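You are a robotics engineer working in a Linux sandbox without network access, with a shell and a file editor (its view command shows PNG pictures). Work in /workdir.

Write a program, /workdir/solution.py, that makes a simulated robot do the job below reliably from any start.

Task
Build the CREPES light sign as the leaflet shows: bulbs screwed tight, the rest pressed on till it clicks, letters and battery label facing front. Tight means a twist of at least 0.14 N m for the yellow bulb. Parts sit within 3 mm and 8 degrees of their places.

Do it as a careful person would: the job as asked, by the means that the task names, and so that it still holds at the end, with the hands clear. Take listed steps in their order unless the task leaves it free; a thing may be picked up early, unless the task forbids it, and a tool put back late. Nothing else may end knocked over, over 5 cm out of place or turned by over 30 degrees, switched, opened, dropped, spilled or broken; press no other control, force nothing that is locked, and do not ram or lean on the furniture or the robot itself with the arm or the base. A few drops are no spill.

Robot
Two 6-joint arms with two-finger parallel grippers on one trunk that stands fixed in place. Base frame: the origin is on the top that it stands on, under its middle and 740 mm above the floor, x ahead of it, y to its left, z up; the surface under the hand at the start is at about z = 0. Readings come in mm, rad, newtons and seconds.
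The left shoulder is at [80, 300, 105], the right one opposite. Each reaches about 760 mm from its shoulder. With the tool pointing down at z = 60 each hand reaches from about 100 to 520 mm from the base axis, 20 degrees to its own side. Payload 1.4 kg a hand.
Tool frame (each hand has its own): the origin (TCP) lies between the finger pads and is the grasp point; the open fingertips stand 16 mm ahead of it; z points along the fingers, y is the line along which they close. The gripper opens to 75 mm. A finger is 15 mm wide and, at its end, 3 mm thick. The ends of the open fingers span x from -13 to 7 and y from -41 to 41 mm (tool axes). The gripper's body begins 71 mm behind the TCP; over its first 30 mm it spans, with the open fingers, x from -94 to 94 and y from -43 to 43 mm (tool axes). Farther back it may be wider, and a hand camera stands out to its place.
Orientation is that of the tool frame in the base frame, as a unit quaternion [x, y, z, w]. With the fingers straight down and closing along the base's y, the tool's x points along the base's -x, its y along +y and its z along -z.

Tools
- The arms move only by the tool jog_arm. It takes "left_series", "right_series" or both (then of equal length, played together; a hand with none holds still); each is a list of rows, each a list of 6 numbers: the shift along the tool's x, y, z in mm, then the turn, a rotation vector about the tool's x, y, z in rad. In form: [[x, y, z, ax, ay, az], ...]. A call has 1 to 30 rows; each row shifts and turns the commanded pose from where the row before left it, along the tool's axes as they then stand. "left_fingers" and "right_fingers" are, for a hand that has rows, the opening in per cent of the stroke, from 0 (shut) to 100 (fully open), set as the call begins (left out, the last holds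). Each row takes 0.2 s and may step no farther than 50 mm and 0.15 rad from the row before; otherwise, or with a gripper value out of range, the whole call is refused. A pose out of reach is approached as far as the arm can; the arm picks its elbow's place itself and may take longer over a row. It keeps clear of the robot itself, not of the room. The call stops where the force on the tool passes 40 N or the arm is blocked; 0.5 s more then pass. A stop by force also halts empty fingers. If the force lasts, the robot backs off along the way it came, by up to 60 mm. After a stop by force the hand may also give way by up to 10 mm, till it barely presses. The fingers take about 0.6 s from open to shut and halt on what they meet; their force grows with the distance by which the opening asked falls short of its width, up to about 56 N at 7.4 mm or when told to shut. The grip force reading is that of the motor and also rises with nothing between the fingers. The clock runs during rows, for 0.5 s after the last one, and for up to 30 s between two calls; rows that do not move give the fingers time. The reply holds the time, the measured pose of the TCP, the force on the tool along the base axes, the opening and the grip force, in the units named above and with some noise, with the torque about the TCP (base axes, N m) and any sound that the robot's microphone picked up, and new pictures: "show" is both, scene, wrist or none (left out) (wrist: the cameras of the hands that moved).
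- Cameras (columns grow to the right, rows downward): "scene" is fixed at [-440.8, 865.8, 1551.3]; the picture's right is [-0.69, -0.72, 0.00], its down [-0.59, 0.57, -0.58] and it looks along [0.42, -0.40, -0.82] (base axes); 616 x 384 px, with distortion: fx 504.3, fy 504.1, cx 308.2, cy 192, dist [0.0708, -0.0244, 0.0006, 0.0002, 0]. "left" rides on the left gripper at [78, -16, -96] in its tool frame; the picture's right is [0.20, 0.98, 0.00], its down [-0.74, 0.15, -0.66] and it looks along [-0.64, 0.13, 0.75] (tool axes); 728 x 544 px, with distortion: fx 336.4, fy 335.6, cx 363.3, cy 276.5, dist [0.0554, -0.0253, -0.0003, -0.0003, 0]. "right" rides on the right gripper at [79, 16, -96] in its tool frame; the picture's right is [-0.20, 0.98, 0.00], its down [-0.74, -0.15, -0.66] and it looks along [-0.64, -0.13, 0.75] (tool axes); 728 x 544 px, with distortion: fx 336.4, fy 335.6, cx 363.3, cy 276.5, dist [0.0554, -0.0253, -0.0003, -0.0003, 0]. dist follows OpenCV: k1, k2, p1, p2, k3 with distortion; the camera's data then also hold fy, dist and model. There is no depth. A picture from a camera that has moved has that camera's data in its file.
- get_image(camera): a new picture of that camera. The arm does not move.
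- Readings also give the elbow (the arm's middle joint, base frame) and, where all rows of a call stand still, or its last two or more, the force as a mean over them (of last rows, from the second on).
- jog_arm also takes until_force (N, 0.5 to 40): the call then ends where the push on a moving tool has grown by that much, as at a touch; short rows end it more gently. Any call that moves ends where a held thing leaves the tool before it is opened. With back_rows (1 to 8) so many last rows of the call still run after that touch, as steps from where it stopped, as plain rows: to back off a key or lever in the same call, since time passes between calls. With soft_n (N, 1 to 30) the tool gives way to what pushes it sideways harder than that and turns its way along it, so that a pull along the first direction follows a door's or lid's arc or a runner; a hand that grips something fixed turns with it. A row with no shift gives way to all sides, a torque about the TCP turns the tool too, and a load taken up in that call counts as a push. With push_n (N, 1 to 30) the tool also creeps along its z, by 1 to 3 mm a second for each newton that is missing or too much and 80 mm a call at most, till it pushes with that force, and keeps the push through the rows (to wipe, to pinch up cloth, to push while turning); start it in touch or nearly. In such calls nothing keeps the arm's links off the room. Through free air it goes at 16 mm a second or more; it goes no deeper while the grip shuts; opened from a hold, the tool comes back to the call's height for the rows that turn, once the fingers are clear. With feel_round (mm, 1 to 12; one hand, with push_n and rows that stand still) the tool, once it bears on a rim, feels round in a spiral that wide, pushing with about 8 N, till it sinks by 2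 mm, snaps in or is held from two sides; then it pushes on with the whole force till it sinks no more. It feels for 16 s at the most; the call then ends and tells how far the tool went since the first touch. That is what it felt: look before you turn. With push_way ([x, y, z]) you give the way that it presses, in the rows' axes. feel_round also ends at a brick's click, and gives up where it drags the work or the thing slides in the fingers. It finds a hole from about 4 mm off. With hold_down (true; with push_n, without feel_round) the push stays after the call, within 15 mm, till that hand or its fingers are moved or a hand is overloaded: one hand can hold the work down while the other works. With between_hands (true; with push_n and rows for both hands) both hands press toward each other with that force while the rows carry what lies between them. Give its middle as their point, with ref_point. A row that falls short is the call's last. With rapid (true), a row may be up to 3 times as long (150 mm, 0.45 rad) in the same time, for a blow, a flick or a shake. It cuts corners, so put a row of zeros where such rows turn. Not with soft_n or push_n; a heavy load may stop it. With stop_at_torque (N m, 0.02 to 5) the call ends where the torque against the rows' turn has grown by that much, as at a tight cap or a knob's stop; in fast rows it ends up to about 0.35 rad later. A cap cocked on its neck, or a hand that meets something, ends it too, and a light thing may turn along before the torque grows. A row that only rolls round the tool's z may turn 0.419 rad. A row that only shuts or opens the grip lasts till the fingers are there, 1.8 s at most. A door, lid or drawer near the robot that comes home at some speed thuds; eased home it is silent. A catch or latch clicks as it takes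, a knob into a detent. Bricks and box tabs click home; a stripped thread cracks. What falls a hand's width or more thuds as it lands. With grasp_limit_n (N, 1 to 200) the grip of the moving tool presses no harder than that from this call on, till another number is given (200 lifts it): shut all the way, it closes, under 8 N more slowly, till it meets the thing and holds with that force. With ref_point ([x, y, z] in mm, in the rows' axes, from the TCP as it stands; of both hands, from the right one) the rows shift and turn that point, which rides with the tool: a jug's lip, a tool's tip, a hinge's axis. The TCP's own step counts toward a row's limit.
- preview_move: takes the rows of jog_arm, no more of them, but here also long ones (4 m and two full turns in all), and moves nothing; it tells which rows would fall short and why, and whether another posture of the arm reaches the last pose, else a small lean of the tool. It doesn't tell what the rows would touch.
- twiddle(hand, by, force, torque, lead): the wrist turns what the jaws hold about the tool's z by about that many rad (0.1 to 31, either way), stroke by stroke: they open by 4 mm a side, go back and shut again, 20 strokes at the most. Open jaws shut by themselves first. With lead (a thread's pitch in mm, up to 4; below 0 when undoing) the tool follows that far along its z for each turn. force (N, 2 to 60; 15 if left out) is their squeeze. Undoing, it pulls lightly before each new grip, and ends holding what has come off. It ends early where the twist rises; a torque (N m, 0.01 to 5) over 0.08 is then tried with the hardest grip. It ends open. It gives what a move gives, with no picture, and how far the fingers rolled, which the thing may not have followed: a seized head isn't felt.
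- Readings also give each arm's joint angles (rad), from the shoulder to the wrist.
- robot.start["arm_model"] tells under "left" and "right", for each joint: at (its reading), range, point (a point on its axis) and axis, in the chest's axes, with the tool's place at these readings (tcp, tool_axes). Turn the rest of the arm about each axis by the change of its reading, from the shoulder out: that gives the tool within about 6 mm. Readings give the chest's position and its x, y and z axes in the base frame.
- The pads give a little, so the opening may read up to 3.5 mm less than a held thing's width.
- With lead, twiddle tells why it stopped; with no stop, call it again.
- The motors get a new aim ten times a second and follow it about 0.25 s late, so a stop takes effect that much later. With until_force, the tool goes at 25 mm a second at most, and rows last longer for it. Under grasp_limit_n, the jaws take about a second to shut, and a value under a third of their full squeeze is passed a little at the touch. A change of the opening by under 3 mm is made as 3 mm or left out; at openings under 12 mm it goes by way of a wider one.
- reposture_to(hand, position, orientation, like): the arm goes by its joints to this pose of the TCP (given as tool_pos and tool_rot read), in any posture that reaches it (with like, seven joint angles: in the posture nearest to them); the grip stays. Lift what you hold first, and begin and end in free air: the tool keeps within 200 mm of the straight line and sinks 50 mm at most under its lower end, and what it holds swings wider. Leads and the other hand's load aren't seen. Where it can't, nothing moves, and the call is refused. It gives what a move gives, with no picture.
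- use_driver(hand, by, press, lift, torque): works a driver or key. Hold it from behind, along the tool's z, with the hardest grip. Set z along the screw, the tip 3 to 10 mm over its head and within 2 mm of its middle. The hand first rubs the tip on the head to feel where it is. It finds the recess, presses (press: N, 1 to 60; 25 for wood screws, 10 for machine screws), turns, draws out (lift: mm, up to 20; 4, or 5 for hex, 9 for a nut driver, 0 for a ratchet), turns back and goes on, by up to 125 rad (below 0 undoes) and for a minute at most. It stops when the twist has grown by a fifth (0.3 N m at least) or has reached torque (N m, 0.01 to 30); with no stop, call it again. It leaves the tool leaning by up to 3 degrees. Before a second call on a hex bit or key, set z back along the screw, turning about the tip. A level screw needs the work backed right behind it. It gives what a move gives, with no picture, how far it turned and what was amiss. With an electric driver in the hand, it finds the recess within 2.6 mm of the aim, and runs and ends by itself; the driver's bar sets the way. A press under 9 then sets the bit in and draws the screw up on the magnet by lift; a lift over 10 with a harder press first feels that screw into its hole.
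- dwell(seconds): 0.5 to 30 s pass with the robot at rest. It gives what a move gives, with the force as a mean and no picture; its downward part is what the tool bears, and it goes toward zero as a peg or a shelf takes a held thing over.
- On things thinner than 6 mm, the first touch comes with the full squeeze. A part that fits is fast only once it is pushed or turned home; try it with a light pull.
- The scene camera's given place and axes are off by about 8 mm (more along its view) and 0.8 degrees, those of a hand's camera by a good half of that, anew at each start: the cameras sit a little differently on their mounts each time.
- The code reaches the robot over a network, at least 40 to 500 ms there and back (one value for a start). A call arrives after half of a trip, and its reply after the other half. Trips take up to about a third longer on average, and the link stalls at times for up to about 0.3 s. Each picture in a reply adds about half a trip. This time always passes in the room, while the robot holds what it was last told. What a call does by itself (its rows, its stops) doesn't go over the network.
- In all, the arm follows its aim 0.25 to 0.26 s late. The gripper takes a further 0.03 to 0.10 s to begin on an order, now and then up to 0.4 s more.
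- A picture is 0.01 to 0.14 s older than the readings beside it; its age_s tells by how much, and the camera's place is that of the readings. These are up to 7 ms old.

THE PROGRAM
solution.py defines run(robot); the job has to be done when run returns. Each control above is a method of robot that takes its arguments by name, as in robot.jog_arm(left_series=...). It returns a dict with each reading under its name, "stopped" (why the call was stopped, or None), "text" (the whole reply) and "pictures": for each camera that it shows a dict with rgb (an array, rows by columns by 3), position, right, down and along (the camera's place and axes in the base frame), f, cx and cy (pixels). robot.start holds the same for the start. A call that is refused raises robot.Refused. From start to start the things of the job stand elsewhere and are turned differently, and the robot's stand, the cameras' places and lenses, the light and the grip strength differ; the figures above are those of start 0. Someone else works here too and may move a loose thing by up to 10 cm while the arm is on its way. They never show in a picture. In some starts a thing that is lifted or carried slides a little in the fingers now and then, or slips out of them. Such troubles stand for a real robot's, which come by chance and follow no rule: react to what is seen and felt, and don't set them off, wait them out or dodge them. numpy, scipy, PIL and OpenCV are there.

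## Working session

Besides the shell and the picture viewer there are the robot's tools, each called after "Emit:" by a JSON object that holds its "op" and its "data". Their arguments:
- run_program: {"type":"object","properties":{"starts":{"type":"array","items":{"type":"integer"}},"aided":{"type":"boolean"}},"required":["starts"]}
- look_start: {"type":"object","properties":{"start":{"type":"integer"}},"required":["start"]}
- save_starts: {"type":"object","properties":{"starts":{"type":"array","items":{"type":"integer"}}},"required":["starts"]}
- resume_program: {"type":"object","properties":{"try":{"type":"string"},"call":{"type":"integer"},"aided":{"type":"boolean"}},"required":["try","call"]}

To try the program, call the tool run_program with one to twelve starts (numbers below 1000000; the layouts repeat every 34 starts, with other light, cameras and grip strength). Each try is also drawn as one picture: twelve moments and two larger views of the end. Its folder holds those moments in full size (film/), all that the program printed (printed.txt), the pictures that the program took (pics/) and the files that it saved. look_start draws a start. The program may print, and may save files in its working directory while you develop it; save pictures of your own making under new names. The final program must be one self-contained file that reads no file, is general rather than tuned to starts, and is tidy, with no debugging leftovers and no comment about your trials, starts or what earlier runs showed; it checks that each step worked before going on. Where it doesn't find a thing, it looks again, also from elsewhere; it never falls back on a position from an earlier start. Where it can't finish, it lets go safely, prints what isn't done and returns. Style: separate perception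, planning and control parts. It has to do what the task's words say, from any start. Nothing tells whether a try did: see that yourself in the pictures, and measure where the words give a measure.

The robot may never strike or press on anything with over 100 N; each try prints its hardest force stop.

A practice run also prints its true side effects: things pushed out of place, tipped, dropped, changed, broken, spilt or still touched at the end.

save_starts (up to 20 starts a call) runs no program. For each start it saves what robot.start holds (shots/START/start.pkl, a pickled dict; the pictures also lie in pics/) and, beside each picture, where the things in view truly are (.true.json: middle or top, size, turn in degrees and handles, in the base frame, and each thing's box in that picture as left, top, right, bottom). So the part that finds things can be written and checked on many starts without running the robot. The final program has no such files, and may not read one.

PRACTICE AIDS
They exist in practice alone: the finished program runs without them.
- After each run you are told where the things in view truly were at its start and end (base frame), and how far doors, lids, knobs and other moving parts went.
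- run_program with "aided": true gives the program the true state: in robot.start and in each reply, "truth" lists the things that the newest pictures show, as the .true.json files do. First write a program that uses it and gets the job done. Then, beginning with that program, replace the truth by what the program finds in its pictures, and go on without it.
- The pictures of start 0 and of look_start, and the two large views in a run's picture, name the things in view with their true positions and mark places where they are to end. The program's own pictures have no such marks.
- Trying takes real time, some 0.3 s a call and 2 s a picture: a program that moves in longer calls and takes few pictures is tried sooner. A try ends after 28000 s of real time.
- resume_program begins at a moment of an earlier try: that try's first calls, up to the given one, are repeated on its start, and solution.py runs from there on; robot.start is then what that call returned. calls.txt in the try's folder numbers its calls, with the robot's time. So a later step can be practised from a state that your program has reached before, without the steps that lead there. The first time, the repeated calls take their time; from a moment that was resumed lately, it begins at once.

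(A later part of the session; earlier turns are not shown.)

```bash
cd /workdir; cat src/40*.py src/42*.py src/45*.py
```

```text
# ----------------------------------------------------------------------------------------------
# Perception: pictures and fitting models to them
# ----------------------------------------------------------------------------------------------


def ramp(values, low, high):
    return np.clip((values - low) / (high - low), 0.0, 1.0)


def disc(radius):
    return np.uint8(np.hypot(*np.mgrid[-radius:radius + 1, -radius:radius + 1]) <= radius + 0.4)


def commonest(values):
    counts, borders = np.histogram(values, 60)
    peak = np.argmax(ndimage.uniform_filter1d(counts, 5))
    return (borders[peak] + borders[peak + 1]) / 2


class Picture:
    """One camera picture with its lens and, for each material, how much each pixel looks like it."""

    def __init__(self, shot):
        axes = np.array([shot["right"], shot["down"], shot["along"]], float).T
        self.given = pose(Rotation.from_matrix(axes).as_matrix(), shot["position"])
        self.camera = self.given
        self.focal = np.array([shot["f"], shot.get("fy", shot["f"])], float)
        self.centre = np.array([shot["cx"], shot["cy"]], float) - 0.5
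        self.lens = np.array(shot.get("dist", np.zeros(5)), float)
        self.rgb = cv2.GaussianBlur(np.asarray(shot["rgb"], np.float32), (0, 0), 0.7)
        self.size = np.array(self.rgb.shape[1::-1])
        self.hidden = np.zeros(self.rgb.shape[:2], np.uint8)
        self.looks = self._classify()

    def _classify(self):
        red, green, blue = cv2.split(cv2.GaussianBlur(self.rgb, (0, 0), 0.6) + 4.0)
        bright = np.maximum(np.maximum(red, green), blue)
        looks = np.zeros((TABLE + 1,) + red.shape, np.float32)
        looks[NOTHING] = 1.0
        looks[BLUE] = ramp((blue - red) / (blue + red + 30.0), 0.04, 0.16)
        looks[RED] = np.maximum(ramp(red / green, 1.45, 2.1), ramp(red - green, 24.0, 42.0))
        looks[RED] *= ramp((green - blue) / np.maximum(red - green, 1.0), 0.55, 0.38)
        redness = np.maximum(np.log(red / green) - 0.11, 0.01)
        looks[RED] *= ramp(redness / cv2.dilate(redness, disc(3)), 0.28, 0.48)
        looks[YELLOW] = ramp(green / blue, 1.6, 2.3) * ramp(red / green, 1.55, 1.42)
        looks[BLACK] = ramp(bright, 105.0, 65.0) * ramp(blue - red, 45.0, 25.0) * (1 - looks[RED])
        looks[BRASS] = ramp(blue / red, 1.3, 0.9)
        looks[STEEL] = (1 - looks[[BLUE, RED, YELLOW]].max(0)) * ramp(bright, 30.0, 50.0)
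        cool, warm = (cv2.GaussianBlur(np.log(channel / green), (0, 0), 1.0) for channel in (blue, red))
        beige = (cool > -0.42) & (cool < -0.19) & (warm > 0.0) & (warm < 0.22) & (green > 60.0)
        usual = [commonest(tint[beige]) for tint in (cool, warm)] if beige.sum() > 500 else [-0.27, 0.11]
        cool, warm, light = cool - usual[0], warm - usual[1], green / (np.median(green[beige]) if beige.any() else 140.0)
        plain = np.float32((np.abs(cool) < 0.09) & (np.abs(warm) < 0.07) & (light > 0.5))
        sheen = np.maximum(cv2.blur(cool * plain, (71, 71)) / (cv2.blur(plain, (71, 71)) + 0.02), 0.0)
        looks[PALE] = ramp(np.abs(warm + 0.01), 0.10, 0.07) * ramp(light, 0.35, 0.5)
        looks[PALE] *= ramp(cool - sheen, 0.025, 0.06) * ramp(cool, 0.36, 0.28)
        looks[GREEN] = ramp(warm, -0.22, -0.34) * ramp(green / blue, 1.0, 1.1) * ramp(green - red, 3.0, 9.0)
        looks[TABLE] = ramp(np.abs(warm), 0.07, 0.05) * ramp(cool, 0.05, 0.035) * ramp(cool, -0.16, -0.12)
        looks[TABLE] *= ramp(light, 0.48, 0.58)
        return np.uint8(255 * looks)

    def look_of(self, materials, pixels):
        """How much (0 to 1) each pixel looks like the material given for it."""
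        cells = np.clip(np.round(pixels), 0, self.size - 1).astype(int)
        return self.looks[materials, cells[..., 1], cells[..., 0]] / 255.0

    def project(self, points):
        """Pixels of points given in the camera's axes."""
        flat = points[..., :2] / np.maximum(points[..., 2:], 1e-3)
        square = np.minimum(np.sum(flat ** 2, -1, keepdims=True), 2.5)
        k1, k2, p1, p2, k3 = self.lens
        x, y = flat[..., :1], flat[..., 1:]
        skew = np.concatenate([2 * p1 * x * y + p2 * (square + 2 * x * x),
                               2 * p2 * x * y + p1 * (square + 2 * y * y)], -1)
        skew = np.clip(skew, -0.01, 0.01)
        return (flat * (1 + square * (k1 + square * (k2 + square * k3))) + skew) * self.focal + self.centre

    def rays(self, pixels):
        """Directions, in the camera's axes, of pixels."""
        matrix = np.array([[self.focal[0], 0, self.centre[0]], [0, self.focal[1], self.centre[1]], [0, 0, 1]])
        flat = cv2.undistortPoints(np.asarray(pixels, float).reshape(-1, 1, 2), matrix, self.lens)[:, 0]
        return np.c_[flat, np.ones(len(flat))]

    def pixels_of(self, points):
        """Pixels of points given in the room."""
        return self.project(carry(inverse(self.camera), points))

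    def colours(self, pixels):
        pixels = np.asarray(pixels, np.float32)
        return cv2.remap(self.rgb, pixels[..., 0], pixels[..., 1], cv2.INTER_LINEAR, borderMode=cv2.BORDER_REPLICATE)

    def shows(self, pixels, border=3):
        """Which pixels lie in the picture and are not covered by the hand."""
        within = np.all((pixels > border) & (pixels < self.size - 1 - border), -1)
        cells = np.clip(pixels, 0, self.size - 1).astype(int)
        return within & (self.hidden[cells[..., 1], cells[..., 0]] == 0)

    def cover(self, points, grow, mask=None):
        """Marks the hull of points (camera axes) as hiding what lies behind it."""
        points = points[points[:, 2] > 8.0]
        if len(points) > 2:
            hull = cv2.convexHull(np.int32(np.clip(self.project(points), -4000, 4000)))
            mask = self.hidden if mask is None else mask
            cv2.fillConvexPoly(mask, hull, 1)
            cv2.polylines(mask, [hull], True, 1, 2 * grow + 1)


class Contour:
    """The edges of a model that a camera sees, with the material on each side of them."""

    def __init__(self, model, seen_from, picture, blockers=()):
        eye = inverse(seen_from)[:3, 3]
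        view = unit(model.points - eye)
        a, b = np.sum(model.first * view, 1), np.sum(model.second * view, 1)
        rim = a * b < 0
        crease = (np.maximum(a, b) < -0.12) & model.sharp
        keep = np.flatnonzero(rim | crease)
        view, rim, first, second = view[keep], rim[keep, None], model.first[keep], model.second[keep]
        outward = unit(np.where(rim, np.abs(b[keep, None]) * first + np.abs(a[keep, None]) * second, first + second))
        points = model.points[keep] + model.radius[keep] * outward
        across = np.where(rim, outward, unit(np.cross(view, np.cross(first, second))))
        near_first = (a < b)[keep, None]
        near, far = np.where(near_first, first, second), np.where(near_first, second, first)
        lifted = points + np.where(rim, 1.4 * near - model.sharp[keep, None] * far, near + far)
        seen = carry(seen_from, points)
        visible = (seen[:, 2] > 20.0) & picture.shows(picture.project(seen), -25)
        visible[visible] = model.first_hit(lifted[visible], -view[visible]) == NOTHING
        for blocker, frame in blockers:
            into = inverse(frame) @ seen_from
            visible[visible] = blocker.first_hit(carry(into, lifted[visible]),
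                                                 -view[visible] @ into[:3, :3].T) == NOTHING
        self.index = keep[visible]
        self.points, self.across, self.rim = points[visible], across[visible], rim[visible, 0]
        self.inner = model.material[self.index]
        behind = model.first_hit(self.points + 1.6 * self.across, view[visible])
        self.outer = np.where(self.rim, behind, self.inner)

    def in_picture(self, seen_from, picture):
        """Camera points, pixels and unit normals in the picture."""
        seen = carry(seen_from, self.points)
        across = self.across @ seen_from[:3, :3].T
        pixels = picture.project(seen)
        along = unit(picture.project(seen + 0.2 * np.cross(across, unit(seen))) - pixels)
        normals = along[:, ::-1] * [1, -1]
        sign = np.sign(np.sum(normals * (picture.project(seen + 0.2 * across) - pixels), 1))
        return seen, pixels, normals * sign[:, None]

    def match(self, picture, pixels, normals, reach):
        """How far along its normal each edge is found (pixels), and how well it shows (0 to 1)."""
        steps = np.arange(-np.ceil(2 * reach) - 3, np.ceil(2 * reach) + 4)
        line = pixels[:, None] + steps[None, :, None] * normals[:, None]
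        beside = normals[:, None, ::-1] * [1.2, -1.2]
        colour = sum(picture.colours(line + k * beside) for k in (-1, 0, 1)) / 3
        rows = np.arange(len(pixels))
        slope = np.linalg.norm(colour[:, 4:-2] - colour[:, 2:-4], axis=2)
        level = (colour[:, 5:-1] + colour[:, 1:-5]).sum(2) / 6 + 25.0
        inner, outer = (np.where(side == PALE, STEEL, side) for side in (self.inner, self.outer))
        own, other = picture.look_of(inner[:, None], line), picture.look_of(outer[:, None], line)
        plain = (inner == outer) | (inner == STEEL)
        beyond = np.where((self.outer == NOTHING)[:, None], 1 - 0.85 * own, other)
        fitting = own[:, 1:-5] * np.where(plain[:, None], np.maximum(other, 0.5), beyond)[:, 5:-1]
        contrast = np.maximum(slope - 2.0, 0.0) / level
        strength = contrast / (contrast + 0.08) * fitting * picture.shows(line[:, 3:-3])
        peak = np.zeros(slope.shape, bool)
        peak[:, 1:-1] = (slope[:, 1:-1] >= slope[:, :-2]) & (slope[:, 1:-1] > slope[:, 2:])
        steps = steps[3:-3]
        best = np.argmax(strength * peak * np.exp(-0.5 * (steps / (1.2 * reach)) ** 2), 1).clip(1, len(steps) - 2)
        before, at, after = (slope[rows, best + k] for k in (-1, 0, 1))
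        fine = np.clip(0.5 * (after - before) / np.maximum(2 * at - before - after, 1e-6), -0.5, 0.5)
        return steps[best] + fine, (strength * peak)[rows, best] * picture.shows(pixels)


def edge_jacobian(points, seen, normals, rotation, picture):
    """Pixels that each edge moves along its normal for a small step of the model in its own axes."""
    scaled = normals * picture.focal / seen[:, 2:]
    pull = np.c_[scaled, -np.sum(scaled * seen[:, :2], 1) / seen[:, 2]] @ rotation
    return np.c_[pull, np.cross(points, pull)]


@dataclass
class Fit:
    """A model's pose in the camera's axes, what the picture tells of it, and the share of edges met."""
    seen_from: np.ndarray
    information: np.ndarray
    support: float
    count: int


def fit_model(model, picture, guess, spread, reaches, blockers=(), start=None):
    """Moves a model till its edges lie on those of the picture; spread is the guess's covariance."""
    current, firmness = guess if start is None else start, np.linalg.inv(spread)
    information, support, count = np.zeros((6, 6)), 0.0, 0
    for reach in reaches:
        contour = Contour(model, current, picture, blockers)
        if len(contour.points) < 8:
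            return Fit(current, np.zeros((6, 6)), 0.0, 0)
        trust = np.where(contour.inner != contour.outer, 1.0, 0.4 if reach < 5 else 0.1)
        trust = np.where(contour.inner == PALE, 1.0, trust * np.where(contour.rim, 1.0, 0.5))
        for _ in range(2):
            _, pixels, normals = contour.in_picture(current, picture)
            offsets, strength = contour.match(picture, pixels, normals, reach)
            found = pixels + offsets[:, None] * normals
            scale = max(0.35 * reach, 0.5)
            for _ in range(3):
                seen = carry(current, contour.points)
                miss = np.sum((found - picture.project(seen)) * normals, 1)
                weight = trust * strength / (1 + (miss / scale) ** 2) / (2.0 * scale) ** 2
                jacobian = edge_jacobian(contour.points, seen, normals, current[:3, :3], picture)
                information = jacobian.T @ (weight[:, None] * jacobian)
                pull = jacobian.T @ (weight * miss) - firmness @ to_step(inverse(guess) @ current)
                current = current @ from_step(np.linalg.solve(information + firmness, pull))
        usable = picture.shows(pixels) * trust
        met = usable * ramp(strength, 0.1, 0.35) * (np.abs(miss) < 1.5)
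        support, count = met.sum() / max(usable.sum(), 1.0), int((met > 0.1).sum())
    return Fit(current, information, support, count)


def spread_of(shifts, turns, about=(0.0, 0.0, 0.0), axes=np.eye(3)):
    """Covariance of a pose step, from deviations (mm, degrees) along given axes about a point."""
    deviations = np.concatenate([np.broadcast_to(shifts, 3), np.radians(np.broadcast_to(turns, 3))])
    spread = adjoint(pose(axes, about)) * deviations
    return spread @ spread.T


def adjoint(frame):
    """Takes a small step in a frame's own axes to the same step in its parent's."""
    rotation = frame[:3, :3]
    return np.block([[rotation, np.cross(frame[:3, 3], rotation.T).T], [np.zeros((3, 3)), rotation]])
# ----------------------------------------------------------------------------------------------
# Perception: searching a picture for things
# ----------------------------------------------------------------------------------------------


def patches(mask):
    """The pixels of each connected patch of a mask that is more than a speck."""
    _, labels, stats, _ = cv2.connectedComponentsWithStats(cv2.morphologyEx(np.uint8(mask), cv2.MORPH_OPEN, disc(1)))
    return [np.argwhere(labels == label)[:, ::-1] for label in 1 + np.flatnonzero(stats[1:, cv2.CC_STAT_AREA] >= 40)]


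def laid_flat(picture, pixels, height):
    """The middle and the area (mm2) of some pixels, as thrown on a level plane."""
    eye, some = picture.camera[:3, 3], pixels[::1 + len(pixels) // 400]
    rays = picture.rays(some) @ picture.camera[:3, :3].T
    depths = (height - eye[2]) / np.minimum(rays[:, 2], -1e-3)
    areas = depths ** 3 / (picture.focal.prod() * (eye[2] - height))
    return np.average(eye + rays * depths[:, None], 0, areas), areas.mean() * len(pixels)


@dataclass
class Match:
    """A pose and the area (mm2) that speaks for it; that as a share of the thing; how much of its place shows."""
    pose: np.ndarray
    gain: float
    agreement: float
    shown: float


class Overhead:
    """A part of a picture laid flat on a level plane, where drawings of things are slid over it."""

    def __init__(self, picture, colour, taken, centre, half, cell):
        self.eye, self.colour, self.centre, self.cell = picture.camera[:3, 3], colour, centre, cell
        span = cell * np.arange(-int(half / cell), int(half / cell) + 1)
        pixels = picture.pixels_of(centre + np.stack(np.meshgrid(span, span, [0.0], indexing="ij"), -1)[:, :, 0])
        cells = np.clip(pixels, 0, picture.size - 1).astype(int)
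        shown = picture.shows(pixels) & (taken[cells[..., 1], cells[..., 0]] == 0)
        self.layers = np.float32(np.stack([shown * picture.look_of(colour, pixels),
                                           shown * picture.look_of(BLACK, pixels), shown], -1))

    def draw(self, skin, materials, frame):
        """The materials that the camera would see, and the cell of the drawing's corner from the centre."""
        points = carry(frame, skin) - self.eye
        flat = self.eye[:2] + points[:, :2] * (self.centre[2] - self.eye[2]) / points[:, 2:] - self.centre[:2]
        cells = np.round(flat / self.cell).astype(int)
        corner = cells.min(0) - 3
        drawing = np.zeros(np.minimum(cells.max(0) - corner + 4, len(self.layers)), np.uint8)
        order = np.argsort(-np.sum(points ** 2, 1))
        drawing[tuple(np.minimum(cells - corner, np.array(drawing.shape) - 1)[order].T)] = materials[order]
        return drawing, corner

    def match(self, skin, materials, frame):
        """The best shift of a thing that is posed over the origin."""
        frame = shift(*self.centre[:2], 0) @ frame
        drawing, corner = self.draw(skin, materials, frame)
        own, dark, body = np.float32(drawing == self.colour), np.float32(drawing == BLACK), np.uint8(drawing > 0)
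        ring = cv2.dilate(body, disc(3)) - cv2.dilate(body, disc(1))
        gains = cv2.matchTemplate(self.layers, np.dstack([2 * own - dark - ring, 2 * dark, -own - dark]), cv2.TM_CCORR)
        row, col = np.unravel_index(gains.argmax(), gains.shape)
        shown = self.layers[row:row + len(own), col:col + own.shape[1], 2]
        place = cv2.fillConvexPoly(ring, cv2.convexHull(cv2.findNonZero(body)), 1) > 0
        moved = (np.array([row, col]) - len(self.layers) // 2 - corner) * self.cell
        return Match(shift(*moved, 0) @ frame, gains[row, col] * self.cell ** 2,
                     gains[row, col] / max(np.sum(shown * (own + dark)), 1.0), shown[place].mean())

    def best(self, model, skin, rest, yaws):
        """The best match of a model in one rest; only the upper faces of pale things show their colour."""
        materials = model.material_at(skin)
        if self.colour == PALE:
            points = carry(rest, skin)
            inner = model.material_at(carry(inverse(rest), points + 2.5 * unit(points * [1, 1, 0]))) != NOTHING
            materials = np.where(inner & (points[:, 2] > points[:, 2].max() - 2.5), PALE, STEEL)
        return max((self.match(skin, materials, on_table(0, 0, yaw) @ rest) for yaw in yaws), key=lambda match: match.gain)
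# ----------------------------------------------------------------------------------------------
# Perception: where the tools and cameras truly are
# ----------------------------------------------------------------------------------------------


def gravity_load(hand, joints):
    """A rough figure for the torque (N m) that the arm's own weight puts on each joint."""
    tool, points, axes = arm_chain(hand, joints)
    masses = [((points[..., 1, :] + points[..., 2, :]) / 2, 1.3, 2), ((points[..., 2, :] + points[..., 3, :]) / 2, 1.0, 3),
              (points[..., 3, :], 0.4, 4), (points[..., 4, :], 0.4, 5), (carry(tool, [-44.0, 0.0, -90.0]), 0.8, 6)]
    return sum(np.sum(np.cross(place[..., None, :] - points, -9.81e-3 * mass * UP) * axes, -1) * (np.arange(6) < borne_by)
               for place, mass, borne_by in masses)


@dataclass
class Sighting:
    """A thing's measured pose from one hand; expected is None for the sign's base."""
    hand: str
    joints: np.ndarray
    from_tool: np.ndarray
    whiten: np.ndarray
    expected: np.ndarray


class Calibration:
    """Each joint's offset, gain and sag, and the place of the sign's base, fitted to all sightings."""

    USUAL_POSTURE = np.array([0.0, 0.5, 1.4, 1.1, np.pi / 2, 0.0])
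    DEVIATIONS = np.concatenate([np.tile(np.repeat([0.05, 0.008, 0.003], 6), 2), [500.0, 500.0, 2.0]])

    def __init__(self):
        self.values = np.zeros(len(self.DEVIATIONS))
        self.spread = np.diag(self.DEVIATIONS ** 2)
        self.sightings = []

    @property
    def base(self):
        return on_table(*self.values[-3:])

    def error(self, hand, joints, values=None):
        """What has to be added to joint readings."""
        values = self.values if values is None else values
        offset, gain, sag = np.split(values[..., 18 * HANDS.index(hand):][..., :18], 3, -1)
        return offset + gain * (joints - self.USUAL_POSTURE) + sag * gravity_load(hand, joints)

    def true_joints(self, hand, joints):
        return joints + self.error(hand, joints)

    def true_tool(self, hand, joints):
        return arm_pose(hand, self.true_joints(hand, joints))

    def read_joints(self, hand, tool):
        """The readings at which the tool truly has these poses."""
        true = arm_joints(hand, tool)
        return true - self.error(hand, true - self.error(hand, true))

    def doubt(self, hand, joints):
        """Covariance of the true tool pose, as a step in its own axes."""
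        trials = self.values + np.diag(self.DEVIATIONS) * 1e-3
        moved = arm_pose(hand, joints + self.error(hand, joints, trials))
        jacobian = to_step(inverse(self.true_tool(hand, joints)) @ moved).T / (self.DEVIATIONS * 1e-3)
        return jacobian @ self.spread @ jacobian.T + spread_of(1.5, 0.25)

    def learn(self, hand, joints, mount, fit, expected=None):
        """Takes in a fit of the base, or of a loose thing whose height and tilt are as expected."""
        from_tool = mount @ fit.seen_from
        lever = adjoint(inverse(from_tool))
        spread = np.linalg.inv(fit.information + np.linalg.inv(spread_of(300, 60))) + lever @ spread_of(1.0, 0.2) @ lever.T
        if expected is not None:
            spread += spread_of([300, 300, 0.5], [0.3, 0.3, 60], axes=expected[:3, :3].T)
        elif not any(sighting.expected is None for sighting in self.sightings):
            first = self.true_tool(hand, joints) @ from_tool
            self.values[-3:] = *first[:2, 3], heading(first)
        self.sightings.append(Sighting(hand, joints, from_tool, np.linalg.inv(np.linalg.cholesky(spread)), expected))
        for _ in range(6):
            if self._improve() < 0.01:
                break

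    def _misses(self, trials):
        """The whitened misses (trial, sighting, 6) for a stack of trial values."""
        base, misses = on_table(*trials[:, -3:].T)[:, None], []
        for hand in HANDS:
            own = [sighting for sighting in self.sightings if sighting.hand == hand]
            if own:
                joints, from_tool, whiten = (np.array([getattr(sighting, name) for sighting in own])
                                             for name in ("joints", "from_tool", "whiten"))
                expected = np.stack([base[:, 0] if s.expected is None else np.broadcast_to(s.expected, base[:, 0].shape)
                                     for s in own], 1)
                seen = arm_pose(hand, joints + self.error(hand, joints, trials[:, None])) @ from_tool
                misses.append(np.einsum("sij,tsj->tsi", whiten, to_step(inverse(expected) @ seen)))
        return np.concatenate(misses, 1)

    def _improve(self):
        """One robust Gauss-Newton step; returns its size."""
        count = len(self.values)
        misses = self._misses(self.values + np.vstack([np.zeros(count), np.diag(self.DEVIATIONS) * 1e-4]))
        slopes = ((misses[1:] - misses[0]) / 1e-4).reshape(count, -1)
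        sizes = np.sum(misses[0] ** 2, 1)
        weights = np.repeat(1 / (1 + sizes / max(16.0, 3 * np.median(sizes))), 6)
        pull = self.values / self.DEVIATIONS * (np.arange(count) < count - 3)
        spread = np.linalg.inv((slopes * weights) @ slopes.T + np.eye(count))
        step = -spread @ (slopes @ (weights * misses[0].ravel()) + pull)
        self.values += step * self.DEVIATIONS
        self.spread = spread * np.outer(self.DEVIATIONS, self.DEVIATIONS)
        return np.abs(step).max()
```

```bash
cd /workdir; cat src/55*.py src/60*.py src/65*.py src/67*.py
```

```text
# ----------------------------------------------------------------------------------------------
# Planning: the hand's shape, and how each kind of part can rest and be gripped
# ----------------------------------------------------------------------------------------------


def lattice(corners, counts):
    """Points that fill a quadrilateral (4 corners) or the faces of a hexahedron (two rings of 4)."""
    corners = np.asarray(corners, float).reshape(-1, 4, 3)
    u, v, w = (axis.ravel()[:, None] for axis in np.meshgrid(*(np.linspace(0, 1, n) for n in counts), indexing="ij"))
    rings = [(1 - v) * ((1 - u) * ring[0] + u * ring[1]) + v * ((1 - u) * ring[3] + u * ring[2]) for ring in corners]
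    outside = np.any(np.hstack([u, v, w]) % 1 == 0, 1)
    return ((1 - w) * rings[0] + w * rings[-1])[outside]


def block_corners(x0, x1, y0, y1, z0, z1):
    return np.array([[(x, y, z) for x, y in rectangle(x0, x1, y0, y1)] for z in (z0, z1)], float)


class HandShape:
    """Points on a gripper, its camera and its arm."""

    CAMERA_PROFILE = [(70, -103), (87, -88), (101, -105), (84, -121)]

    def __init__(self, hand):
        self.hand = hand
        fingers = []
        for side in (-1, 1):
            rings = finger_rings(FINGER + [FINGER_ROOT], side)
            fingers.append(np.vstack([lattice(rings[k:k + 2], counts)
                                      for k, counts in enumerate([(2, 3, 5), (2, 4, 4), (2, 4, 2)])]))
        camera = [[(x, -16 * SIDE[hand] + dy, z) for x, z in self.CAMERA_PROFILE] for dy in (-14, 14)]
        drum = [(-44 + 36 * np.cos(a), 36 * np.sin(a), z) for a in np.arange(8) * np.pi / 4 for z in (-125, -160, -195)]
        body = np.vstack([lattice(block_corners(-96, 14, -43, 43, -101, -69), (5, 4, 2)), lattice(camera, (2, 2, 2)),
                          [(40, -8 * SIDE[hand], -100)], drum])
        self.points = np.vstack(fingers + [body])
        self.spread = np.concatenate([np.full(len(fingers[0]), -0.5), np.full(len(fingers[1]), 0.5), np.zeros(len(body))])
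        self.points, keep = np.unique(np.round(np.c_[self.points, self.spread], 1), axis=0, return_index=True)
        self.points, self.spread = self.points[:, :3], self.spread[keep]
        self.margins = 0.03 * np.linalg.norm(self.points, axis=1)

    def opened(self, gap):
        return self.points + np.multiply.outer(np.multiply.outer(gap, self.spread), [0.0, 1.0, 0.0])

    def forearm(self, joints):
        """Points round the forearm and the wrist, in the room."""
        places = arm_chain(self.hand, joints)[1]
        elbow, knuckle = places[..., 2:3, :], places[..., 3:4, :]
        middles = knuckle + np.array([0.0, 0.25, 0.5, 0.75])[:, None] * (elbow - knuckle)
        around = 42.0 * np.vstack([np.eye(3)[:2], -np.eye(3)])
        return (middles[..., None, :] + around).reshape(middles.shape[:-2] + (-1, 3))


@dataclass
class Grip:
    """A tool pose in a part's own frame; firm grips may press the part home."""
    tool: np.ndarray
    width: float
    cost: float
    firm: bool


def grips_round(skin, closing, point, lead, leans, cost=0.0, firm_within=-1.0):
    """Grips closing along x (0) or y (1) with a point that far ahead of the TCP, leaning from straight down."""
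    grips = []
    for lean, flip in product(np.radians(leans), (0.0, np.pi)):
        rotation = turn(closing, lean) @ turn(2, np.pi / 2 * (1 - closing) + flip) @ turn(1, np.pi)
        tool = pose(rotation, point) @ shift(0, 0, -lead)
        x, y, z = carry(inverse(tool), skin).T
        back = np.interp(-z, [-section[0] for section in FINGER], [section[2] for section in FINGER])
        between, pads = (z < 16) & (x < 8) & (x > back - 1), (z < 15) & (z > -22) & (np.abs(x) < 6.5)
        if pads.sum() < 10 or z.min() < -58:
            continue
        low, high = y[pads].min(), y[pads].max()
        if y[between].min() > low - 1.1 and y[between].max() < high + 1.1:
            firm = abs(lean) <= np.radians(firm_within)
            grips.append(Grip(tool @ shift(0, (low + high) / 2, 0), high - low + 1, cost, firm))
    return grips


def resting(model, rotation):
    """The pose of a model so turned that it touches the table, with its middle over the origin."""
    middle = rotation @ model.middle
    return pose(rotation, [-middle[0], -middle[1], -(model.points @ rotation[2] - model.radius[:, 0]).min()])


@dataclass
class Kind:
    """A kind of part. Its first rests are the usual ones; a round one looks alike after any spin about z."""
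    name: str
    model: Model
    colour: int
    rests: list
    grips: list
    squeeze: float
    least_area: float
    round: bool = False
    skin: np.ndarray = field(init=False)
    shell: np.ndarray = field(init=False)

    def __post_init__(self):
        self.rests = [resting(self.model, rotation) for rotation in self.rests]
        self.skin, self.shell = self.model.skin(2), self.model.skin(9)

    def yaws(self, rest):
        """The turns on the table that make it look different."""
        return [0.0] if self.round and rest[2, 2] > 0.9 else np.radians(np.arange(0, 360, 10))


QUARTER = np.pi / 2
STAND_UP_LEANS = np.array([-130, -120, -110, -100, -90, -80, -70, -65, -60, -55, -50, -42])


def letter_kind(letter):
    model = letter_model(letter)
    skin, lying = model.skin(1), QUARTER + np.arctan2(5, 70)
    height = {"C": 72, "E": 78, "P": 67, "R": 67, "S": 72}[letter]
    grips = grips_round(skin, 0, (0, 0, height), 10, np.concatenate([STAND_UP_LEANS, -STAND_UP_LEANS]), 0.1)
    grips += grips_round(skin, 0, (0, 0, height), 4, [-32, -24, -16, -8, 8, 16, 24, 32], 0.45, 45)
    grips += grips_round(skin, 0, (0, 0, 8.5), 7, np.outer([-1, 1], np.arange(60, 141, 10)).ravel(), 0.1)
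    grips += grips_round(skin, 1, (0, 0, 81), -6, np.arange(-50, 51, 7.1), 0.0, 45)
    grips += grips_round(skin, 1, (0, 0, 75), 0, [-110, -90, -70, -60, 60, 70, 90, 110], 0.2)
    rests = [turn(0, lying), np.eye(3), turn(0, -lying), turn(1, -QUARTER), turn(1, QUARTER)]
    return Kind(letter, model, RED, rests, grips, 45.0, 700.0)


def battery_kind():
    model = battery_model()
    skin, grips = model.skin(1), []
    for height, upright in ((64, 0), (11, 180)):
        grips += grips_round(skin, 0, (0, 0, height), 6, upright + np.concatenate([STAND_UP_LEANS, -STAND_UP_LEANS]), 0.1)
        for closing in (0, 1):
            grips += grips_round(skin, closing, (0, 0, height), 0, upright + np.arange(-40, 41, 8), 0.0, 45)
        grips += grips_round(skin, 1, (0, 0, height), 0, upright + np.array([-110, -90, -70, -60, 60, 70, 90, 110]), 0.2)
    grips += grips_round(skin, 0, (0, 0, 37.5), 6, np.outer([-1, 1], np.arange(50, 131, 10)).ravel(), 0.1)
    rests = [turn(0, QUARTER), np.eye(3), turn(1, QUARTER), turn(0, -QUARTER), turn(0, np.pi), turn(1, -QUARTER)]
    return Kind("battery", model, PALE, rests, grips, 45.0, 800.0)


def knob_kind():
    model = knob_model()
    grips = grips_round(model.skin(1), 1, (0, 0, 12), 8, np.arange(-48, 49, 8), 0.0, 45)
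    grips += grips_round(model.skin(1), 1, (0, 0, 10.5), 8, np.outer([-1, 1], np.arange(56, 181, 12)).ravel(), 0.2)
    return Kind("knob", model, PALE, [np.eye(3), turn(1, QUARTER)], grips, 40.0, 250.0, True)


def bulb_kind():
    model = bulb_model()
    grips = grips_round(model.skin(1), 1, (0, 0, GLOBE_CENTRE), 3, np.arange(-64, 65, 8), 0.0, 90)
    kind = Kind("bulb", model, YELLOW, [np.eye(3), turn(1, QUARTER - 0.16)], grips, 20.0, 600.0, True)
    kind.rests[0] = shift(0, 0, BLOCK_FLOOR)
    return kind


def kit():
    kinds = [bulb_kind(), knob_kind(), battery_kind()] + [letter_kind(letter) for letter in sorted(set(WORD))]
    return {kind.name: kind for kind in kinds}
# ----------------------------------------------------------------------------------------------
# Planning: free space and the ways through it
# ----------------------------------------------------------------------------------------------

MAP_CELL, MAP_CORNER, MAP_SHAPE = 2.5, np.array([-200.0, -800.0]), (480, 640)
LEAST_ROOM, LEAST_CLEARANCE = 0.03, 2.5


def map_cells(points):
    cells = ((points[..., :2] - MAP_CORNER) / MAP_CELL).astype(np.int32)
    return cells[..., 0].clip(0, MAP_SHAPE[0] - 1), cells[..., 1].clip(0, MAP_SHAPE[1] - 1)


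def stamp_column(heights, x, y, radius, top):
    mark = np.zeros(MAP_SHAPE, np.uint8)
    row, col = map_cells(np.array([x, y]))
    cv2.circle(mark, (int(col), int(row)), int(radius / MAP_CELL), 1, -1)
    np.maximum(heights, mark * np.int16(top), out=heights)


def stamp_points(heights, points):
    np.maximum.at(heights, map_cells(points), points[:, 2].astype(np.int16) + 1)


class Terrain:
    """The heights of all that stands on the table, widened in steps to tell how clear a point is."""

    STEPS = np.array([0, 1, 2, 3, 5, 7, 10])

    def __init__(self, heights):
        self.heights = np.stack([cv2.dilate(heights, disc(step)) for step in self.STEPS], -1)
        self.heights[self.heights == 0] = -100

    def clearance(self, points, margins=0.0):
        """The least clearance (mm, up to 25) of each set of points; the table top counts three times as far."""
        over = points[..., 2:].astype(np.float32) - self.heights[map_cells(points)]
        beside = np.minimum(over, (self.STEPS * MAP_CELL).astype(np.float32)).max(-1)
        return np.minimum(beside - margins, 3 * (points[..., 2] - margins)).min(-1)


class Reach:
    """What one arm can do in a given terrain; joints are readings, poses are true."""

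    def __init__(self, shape, calibration, terrain):
        self.hand, self.shape, self.calibration, self.terrain = shape.hand, shape, calibration, terrain

    def joints(self, tools):
        return self.calibration.read_joints(self.hand, tools)

    def room(self, tools):
        return joint_room(self.joints(tools))

    def hand_clearance(self, tools, gaps):
        return self.terrain.clearance(carry(tools, self.shape.opened(gaps)), self.shape.margins)

    def clearance(self, joints, gap, load=None):
        """Of the hand, the forearm and the points (tool frame) of what it holds."""
        tools = self.calibration.true_tool(self.hand, joints)
        least = np.minimum(self.hand_clearance(tools, gap), self.terrain.clearance(self.shape.forearm(joints)))
        if load is not None:
            points = carry(tools, load)
            least = np.minimum(least, np.minimum(self.terrain.clearance(points), points[..., 2].min(-1) - 3.0))
        return least

    def eased(self, tool):
        """The pose, leant outward about the TCP as far as the wrist needs it."""
        for _ in range(12):
            joints = self.joints(tool)
            excess = joints[3] - JOINT_HIGH[3] + 0.02
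            if excess <= 0:
                break
            axis = arm_chain(self.hand, joints)[2][3]
            tool = pose(Rotation.from_rotvec(-axis * (0.5 * excess + 0.004)).as_matrix() @ tool[:3, :3], tool[:3, 3])
        return tool

    def raised(self, joints, rise, draw_in=0.0):
        tool = arm_pose(self.hand, joints)
        inward = unit((ARM_FOOT * [1, SIDE[self.hand], 1] - tool[:3, 3]) * [1, 1, 0])
        moved = arm_joints(self.hand, shift(*(rise * UP + draw_in * inward)) @ tool)
        moved[[0, 4, 5]] = joints[[0, 4, 5]]
        return np.clip(moved, JOINT_LOW + 0.02, JOINT_HIGH - 0.02)

    def route(self, start, end, gap, load=None):
        """Joint angles, closely spaced, along a free way from start to end; None if none is found."""
        heights = [arm_pose(self.hand, joints)[2, 3] for joints in (start, end)]
        ways = [[start, end]]
        for draw_in, rise in product((0.0, 90.0), (0.0, 35.0, 70.0, 110.0, 160.0, 230.0)):
            tops = [self.raised(joints, max(heights) + rise - height, draw_in) for joints, height in zip((start, end), heights)]
            ways.append([start, *tops, end])
        for rise, share in product((60.0, 130.0), (0.0, 1.0)):
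            first, last = self.raised(start, rise), self.raised(end, rise)
            high = self.raised((first + last) / 2, 80.0, 80.0)
            ways.append([start, first, np.where(np.arange(6) < 4, high, last * share + first * (1 - share)), last, end])
        best, best_spare = None, -np.inf
        for corners in ways:
            path = np.vstack([np.linspace(a, b, 2 + int(np.abs(b - a).max() / 0.025))[1:]
                              for a, b in zip(corners, corners[1:])])
            path = np.vstack([start, path])
            clear = self.clearance(path, gap, load)
            places = arm_pose(self.hand, path)[:, :3, 3]
            gone = np.concatenate([[0.0], np.cumsum(np.linalg.norm(np.diff(places, axis=0), axis=1))])
            wanted = np.minimum(17.0, np.minimum(clear[0] + 0.12 * gone, clear[-1] + 0.12 * (gone[-1] - gone)) - 2.0)
            spare = np.min(clear - wanted)
            if spare >= 0:
                return path
            if spare > best_spare and clear.min() >= min(LEAST_CLEARANCE, clear[0] - 1.0, clear[-1] - 1.0):
                best, best_spare = path, spare
        return best
# ----------------------------------------------------------------------------------------------
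# Planning: chains of transfers that bring a part to its seat
# ----------------------------------------------------------------------------------------------

SPINS = pose(turn(2, np.arange(24) * np.pi / 12))
BACK_OFF = 42.0


def opening_for(width, tight=False):
    return np.minimum(width + (9.0 if tight else 22.0), STROKE)


@dataclass
class Transfer:
    """One hand takes the part from one pose and leaves it in another; remaining counts the transfers after it."""
    hand: str
    grip: Grip
    source: np.ndarray
    target: np.ndarray
    remaining: int


@dataclass
class Station:
    """Poses in which a part may be left, how far it must go straight up there, and what using it costs."""
    poses: np.ndarray
    lift: float
    cost: float = 0.0


class TransferPlanner:
    """The cheapest chain from the first station to the last; clearances are checked only as they are needed."""

    def __init__(self, kind, reaches, stations, shunned=()):
        self.kind, self.reaches = kind, reaches
        self.poses = np.concatenate([station.poses for station in stations])
        sizes = [len(station.poses) for station in stations]
        self.station = np.repeat(np.arange(len(stations)), sizes)
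        self.lift = np.repeat([station.lift for station in stations], sizes)
        self.fee = np.repeat([station.cost for station in stations], sizes)
        self.first, self.last = self.station == 0, self.station == len(stations) - 1
        self.tools = np.array([grip.tool for grip in kind.grips])
        self.widths = np.array([grip.width for grip in kind.grips])
        self.costs = np.stack([self._reach_costs(reaches[hand]) for hand in HANDS], 1)
        lean = np.arccos(np.clip(-self.tools[:, 2, 2], -1, 1))
        self.costs[self.last] += np.where([grip.firm for grip in kind.grips], 2.5 * lean ** 2, np.inf)
        for hand, grip in shunned:
            self.costs[self.first, HANDS.index(hand)] += [1.2 * (other is grip) for other in kind.grips]
        self.checked = np.zeros(self.costs.shape[:2], bool)

    def _reach_costs(self, reach):
        costs = np.full((len(self.poses), len(self.tools)), np.inf)
        tools = self.poses[:, None] @ self.tools
        foot = ARM_FOOT[:2] * [1, SIDE[reach.hand]]
        likely = (tools[..., 2, 2] < -0.25) & (np.linalg.norm(tools[..., :2, 3] - foot, axis=-1) < 770)
        likely[likely] = joint_room(arm_joints(reach.hand, tools[likely])) > -0.15
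        lifted = tools[likely]
        lifted[:, 2, 3] += np.broadcast_to(self.lift[:, None], likely.shape)[likely]
        room = np.minimum(reach.room(tools[likely]), reach.room(lifted))
        least = np.where(self.first | self.last, LEAST_ROOM, 0.08)[np.nonzero(likely)[0]]
        costs[likely] = np.where(room > least, 12 * np.maximum(0.2 - room, 0) ** 2, np.inf)
        return costs + [grip.cost for grip in self.kind.grips]

    def _check(self, index, side):
        """Adds the cost of nearness to obstacles for all grips of one hand at one pose."""
        reach, costs = self.reaches[HANDS[side]], self.costs[index, side]
        open_ = np.flatnonzero(np.isfinite(costs))
        tools = self.poses[index] @ self.tools[open_]
        gaps = opening_for(self.widths[open_], self.last[index])
        clear = np.min([reach.hand_clearance(tools @ shift(0, 0, -back), gaps) for back in (0, 20, BACK_OFF)], 0)
        least = LEAST_CLEARANCE if self.first[index] or self.last[index] else 5.0
        costs[open_] += np.where(clear > least, 0.005 * np.maximum(14 - clear, 0) ** 2, np.inf)
        self.checked[index, side] = True

    def _cheapest(self):
        """(source, side, grip, target) of each transfer in the cheapest chain, as far as is known."""
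        costs = self.costs.reshape(len(self.poses), -1)
        arrived, rounds, best = np.where(self.first, 0.0, np.inf), [], (np.inf, 0, 0)
        for count in range(1, 6):
            if count >= best[0]:
                break
            taking = arrived[:, None] + costs
            sources = taking.argmin(0)
            leaving = taking.min(0) + costs
            columns, arrived = leaving.argmin(1), leaving.min(1) + 1.0 + self.fee
            origins = np.arange(len(arrived))
            goal = np.flatnonzero(self.last)[arrived[self.last].argmin()]
            best = min(best, (arrived[goal], count, goal))
            if self.kind.round:
                order = np.lexsort((arrived, self.station))
                origins = order[np.searchsorted(self.station[order], self.station)]
            arrived = np.where(self.first | self.last, np.inf, arrived[origins])
            rounds.append((sources, columns, origins))
        chain, target = [], best[2]
        for number in reversed(range(best[1] if np.isfinite(best[0]) else 0)):
            sources, columns, _ = rounds[number]
            source = sources[columns[target]]
            chain.insert(0, (source, *divmod(columns[target], len(self.tools)), target))
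            target = rounds[number - 1][2][source]
        return chain

    def can_take(self):
        return bool(np.isfinite(self.costs[self.first]).any())

    def plan(self):
        for index, side in product(np.flatnonzero(self.first | self.last), (0, 1)):
            self._check(index, side)
        while True:
            chain = self._cheapest()
            doubtful = {(index, side) for source, side, _, target in chain for index in (source, target)
                        if not self.checked[index, side]}
            if not doubtful:
                return [Transfer(HANDS[side], self.kind.grips[grip], self.poses[source], self.poses[target],
                                 len(chain) - 1 - number) for number, (source, side, grip, target) in enumerate(chain)]
            for index, side in doubtful:
                for other in np.flatnonzero((self.station == self.station[index]) & ~self.checked[:, side]):
                    self._check(other, side)
# ----------------------------------------------------------------------------------------------
# Planning: where to look from
# ----------------------------------------------------------------------------------------------


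def camera_poses(random, targets, distances):
    """Random camera poses that have the targets in the upper part of the picture, clear of the fingers."""
    count = len(targets)
    azimuth, dip = random.uniform(-np.pi, np.pi, count), random.uniform(0.6, 1.5, count)
    axes = turn(2, azimuth) @ turn(1, QUARTER + dip) @ turn(2, random.uniform(-np.pi, np.pi, count))
    aside = turn(1, random.uniform(-0.3, 0.3, count)) @ turn(0, -random.uniform(0.3, 0.5, count))
    return pose(axes @ aside, targets - axes[..., 2] * random.uniform(*distances, (count, 1)))


def in_view(cameras, points):
    """How well (0 to 1) each camera would show each point: in the free part of its picture and from above."""
    seen = carry(inverse(cameras), points)
    across, down = np.moveaxis(seen[..., :2] / np.maximum(seen[..., 2:], 1.0), -1, 0)
    framed = ramp(np.abs(across), 1.0, 0.85) * ramp(down, -0.76, -0.66) * ramp(down - 0.35 * np.abs(across), -0.1, -0.2)
    steepness = (cameras[:, None, 2, 3] - points[:, 2]) / np.linalg.norm(seen, axis=-1)
    return framed * ramp(steepness, 0.35, 0.75)


class ViewFinder:
    """Postures of one arm from which given points can be seen."""

    def __init__(self, reach, mount, random, points, distances, count=12000):
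        cameras = camera_poses(random, points[random.integers(len(points), size=count)], distances)
        joints = reach.joints(cameras @ inverse(mount))
        usable = np.flatnonzero(joint_room(joints) > 0.08)[:500]
        usable = usable[reach.clearance(joints[usable], STROKE) > 14.0]
        self.joints, self.cameras = joints[usable], cameras[usable]
        self.quality = in_view(self.cameras, points)
        self.quality *= ramp(np.linalg.norm(self.cameras[:, None, :3, 3] - points, axis=-1), 2.0 * distances[1], distances[0])
        for share in (0.1, 0.2, 0.35):
            between = points + share * (self.cameras[:, None, :3, 3] - points)
            self.quality *= reach.terrain.heights[map_cells(between)][..., 0] < between[..., 2] + 10.0

    def best(self, now, wanted=1.0, unlike=()):
        """Index of the posture that shows most of what is wanted for the least travel, or None."""
        if not len(self.joints):
            return None
        merit = (self.quality * wanted).sum(1) * (1 - 0.07 * np.abs(self.joints - now).max(1))
        for joints in unlike:
            merit *= ramp(np.linalg.norm(self.joints - joints, axis=1), 0.0, 1.2)
        return int(merit.argmax()) if merit.max() > 0 else None
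```

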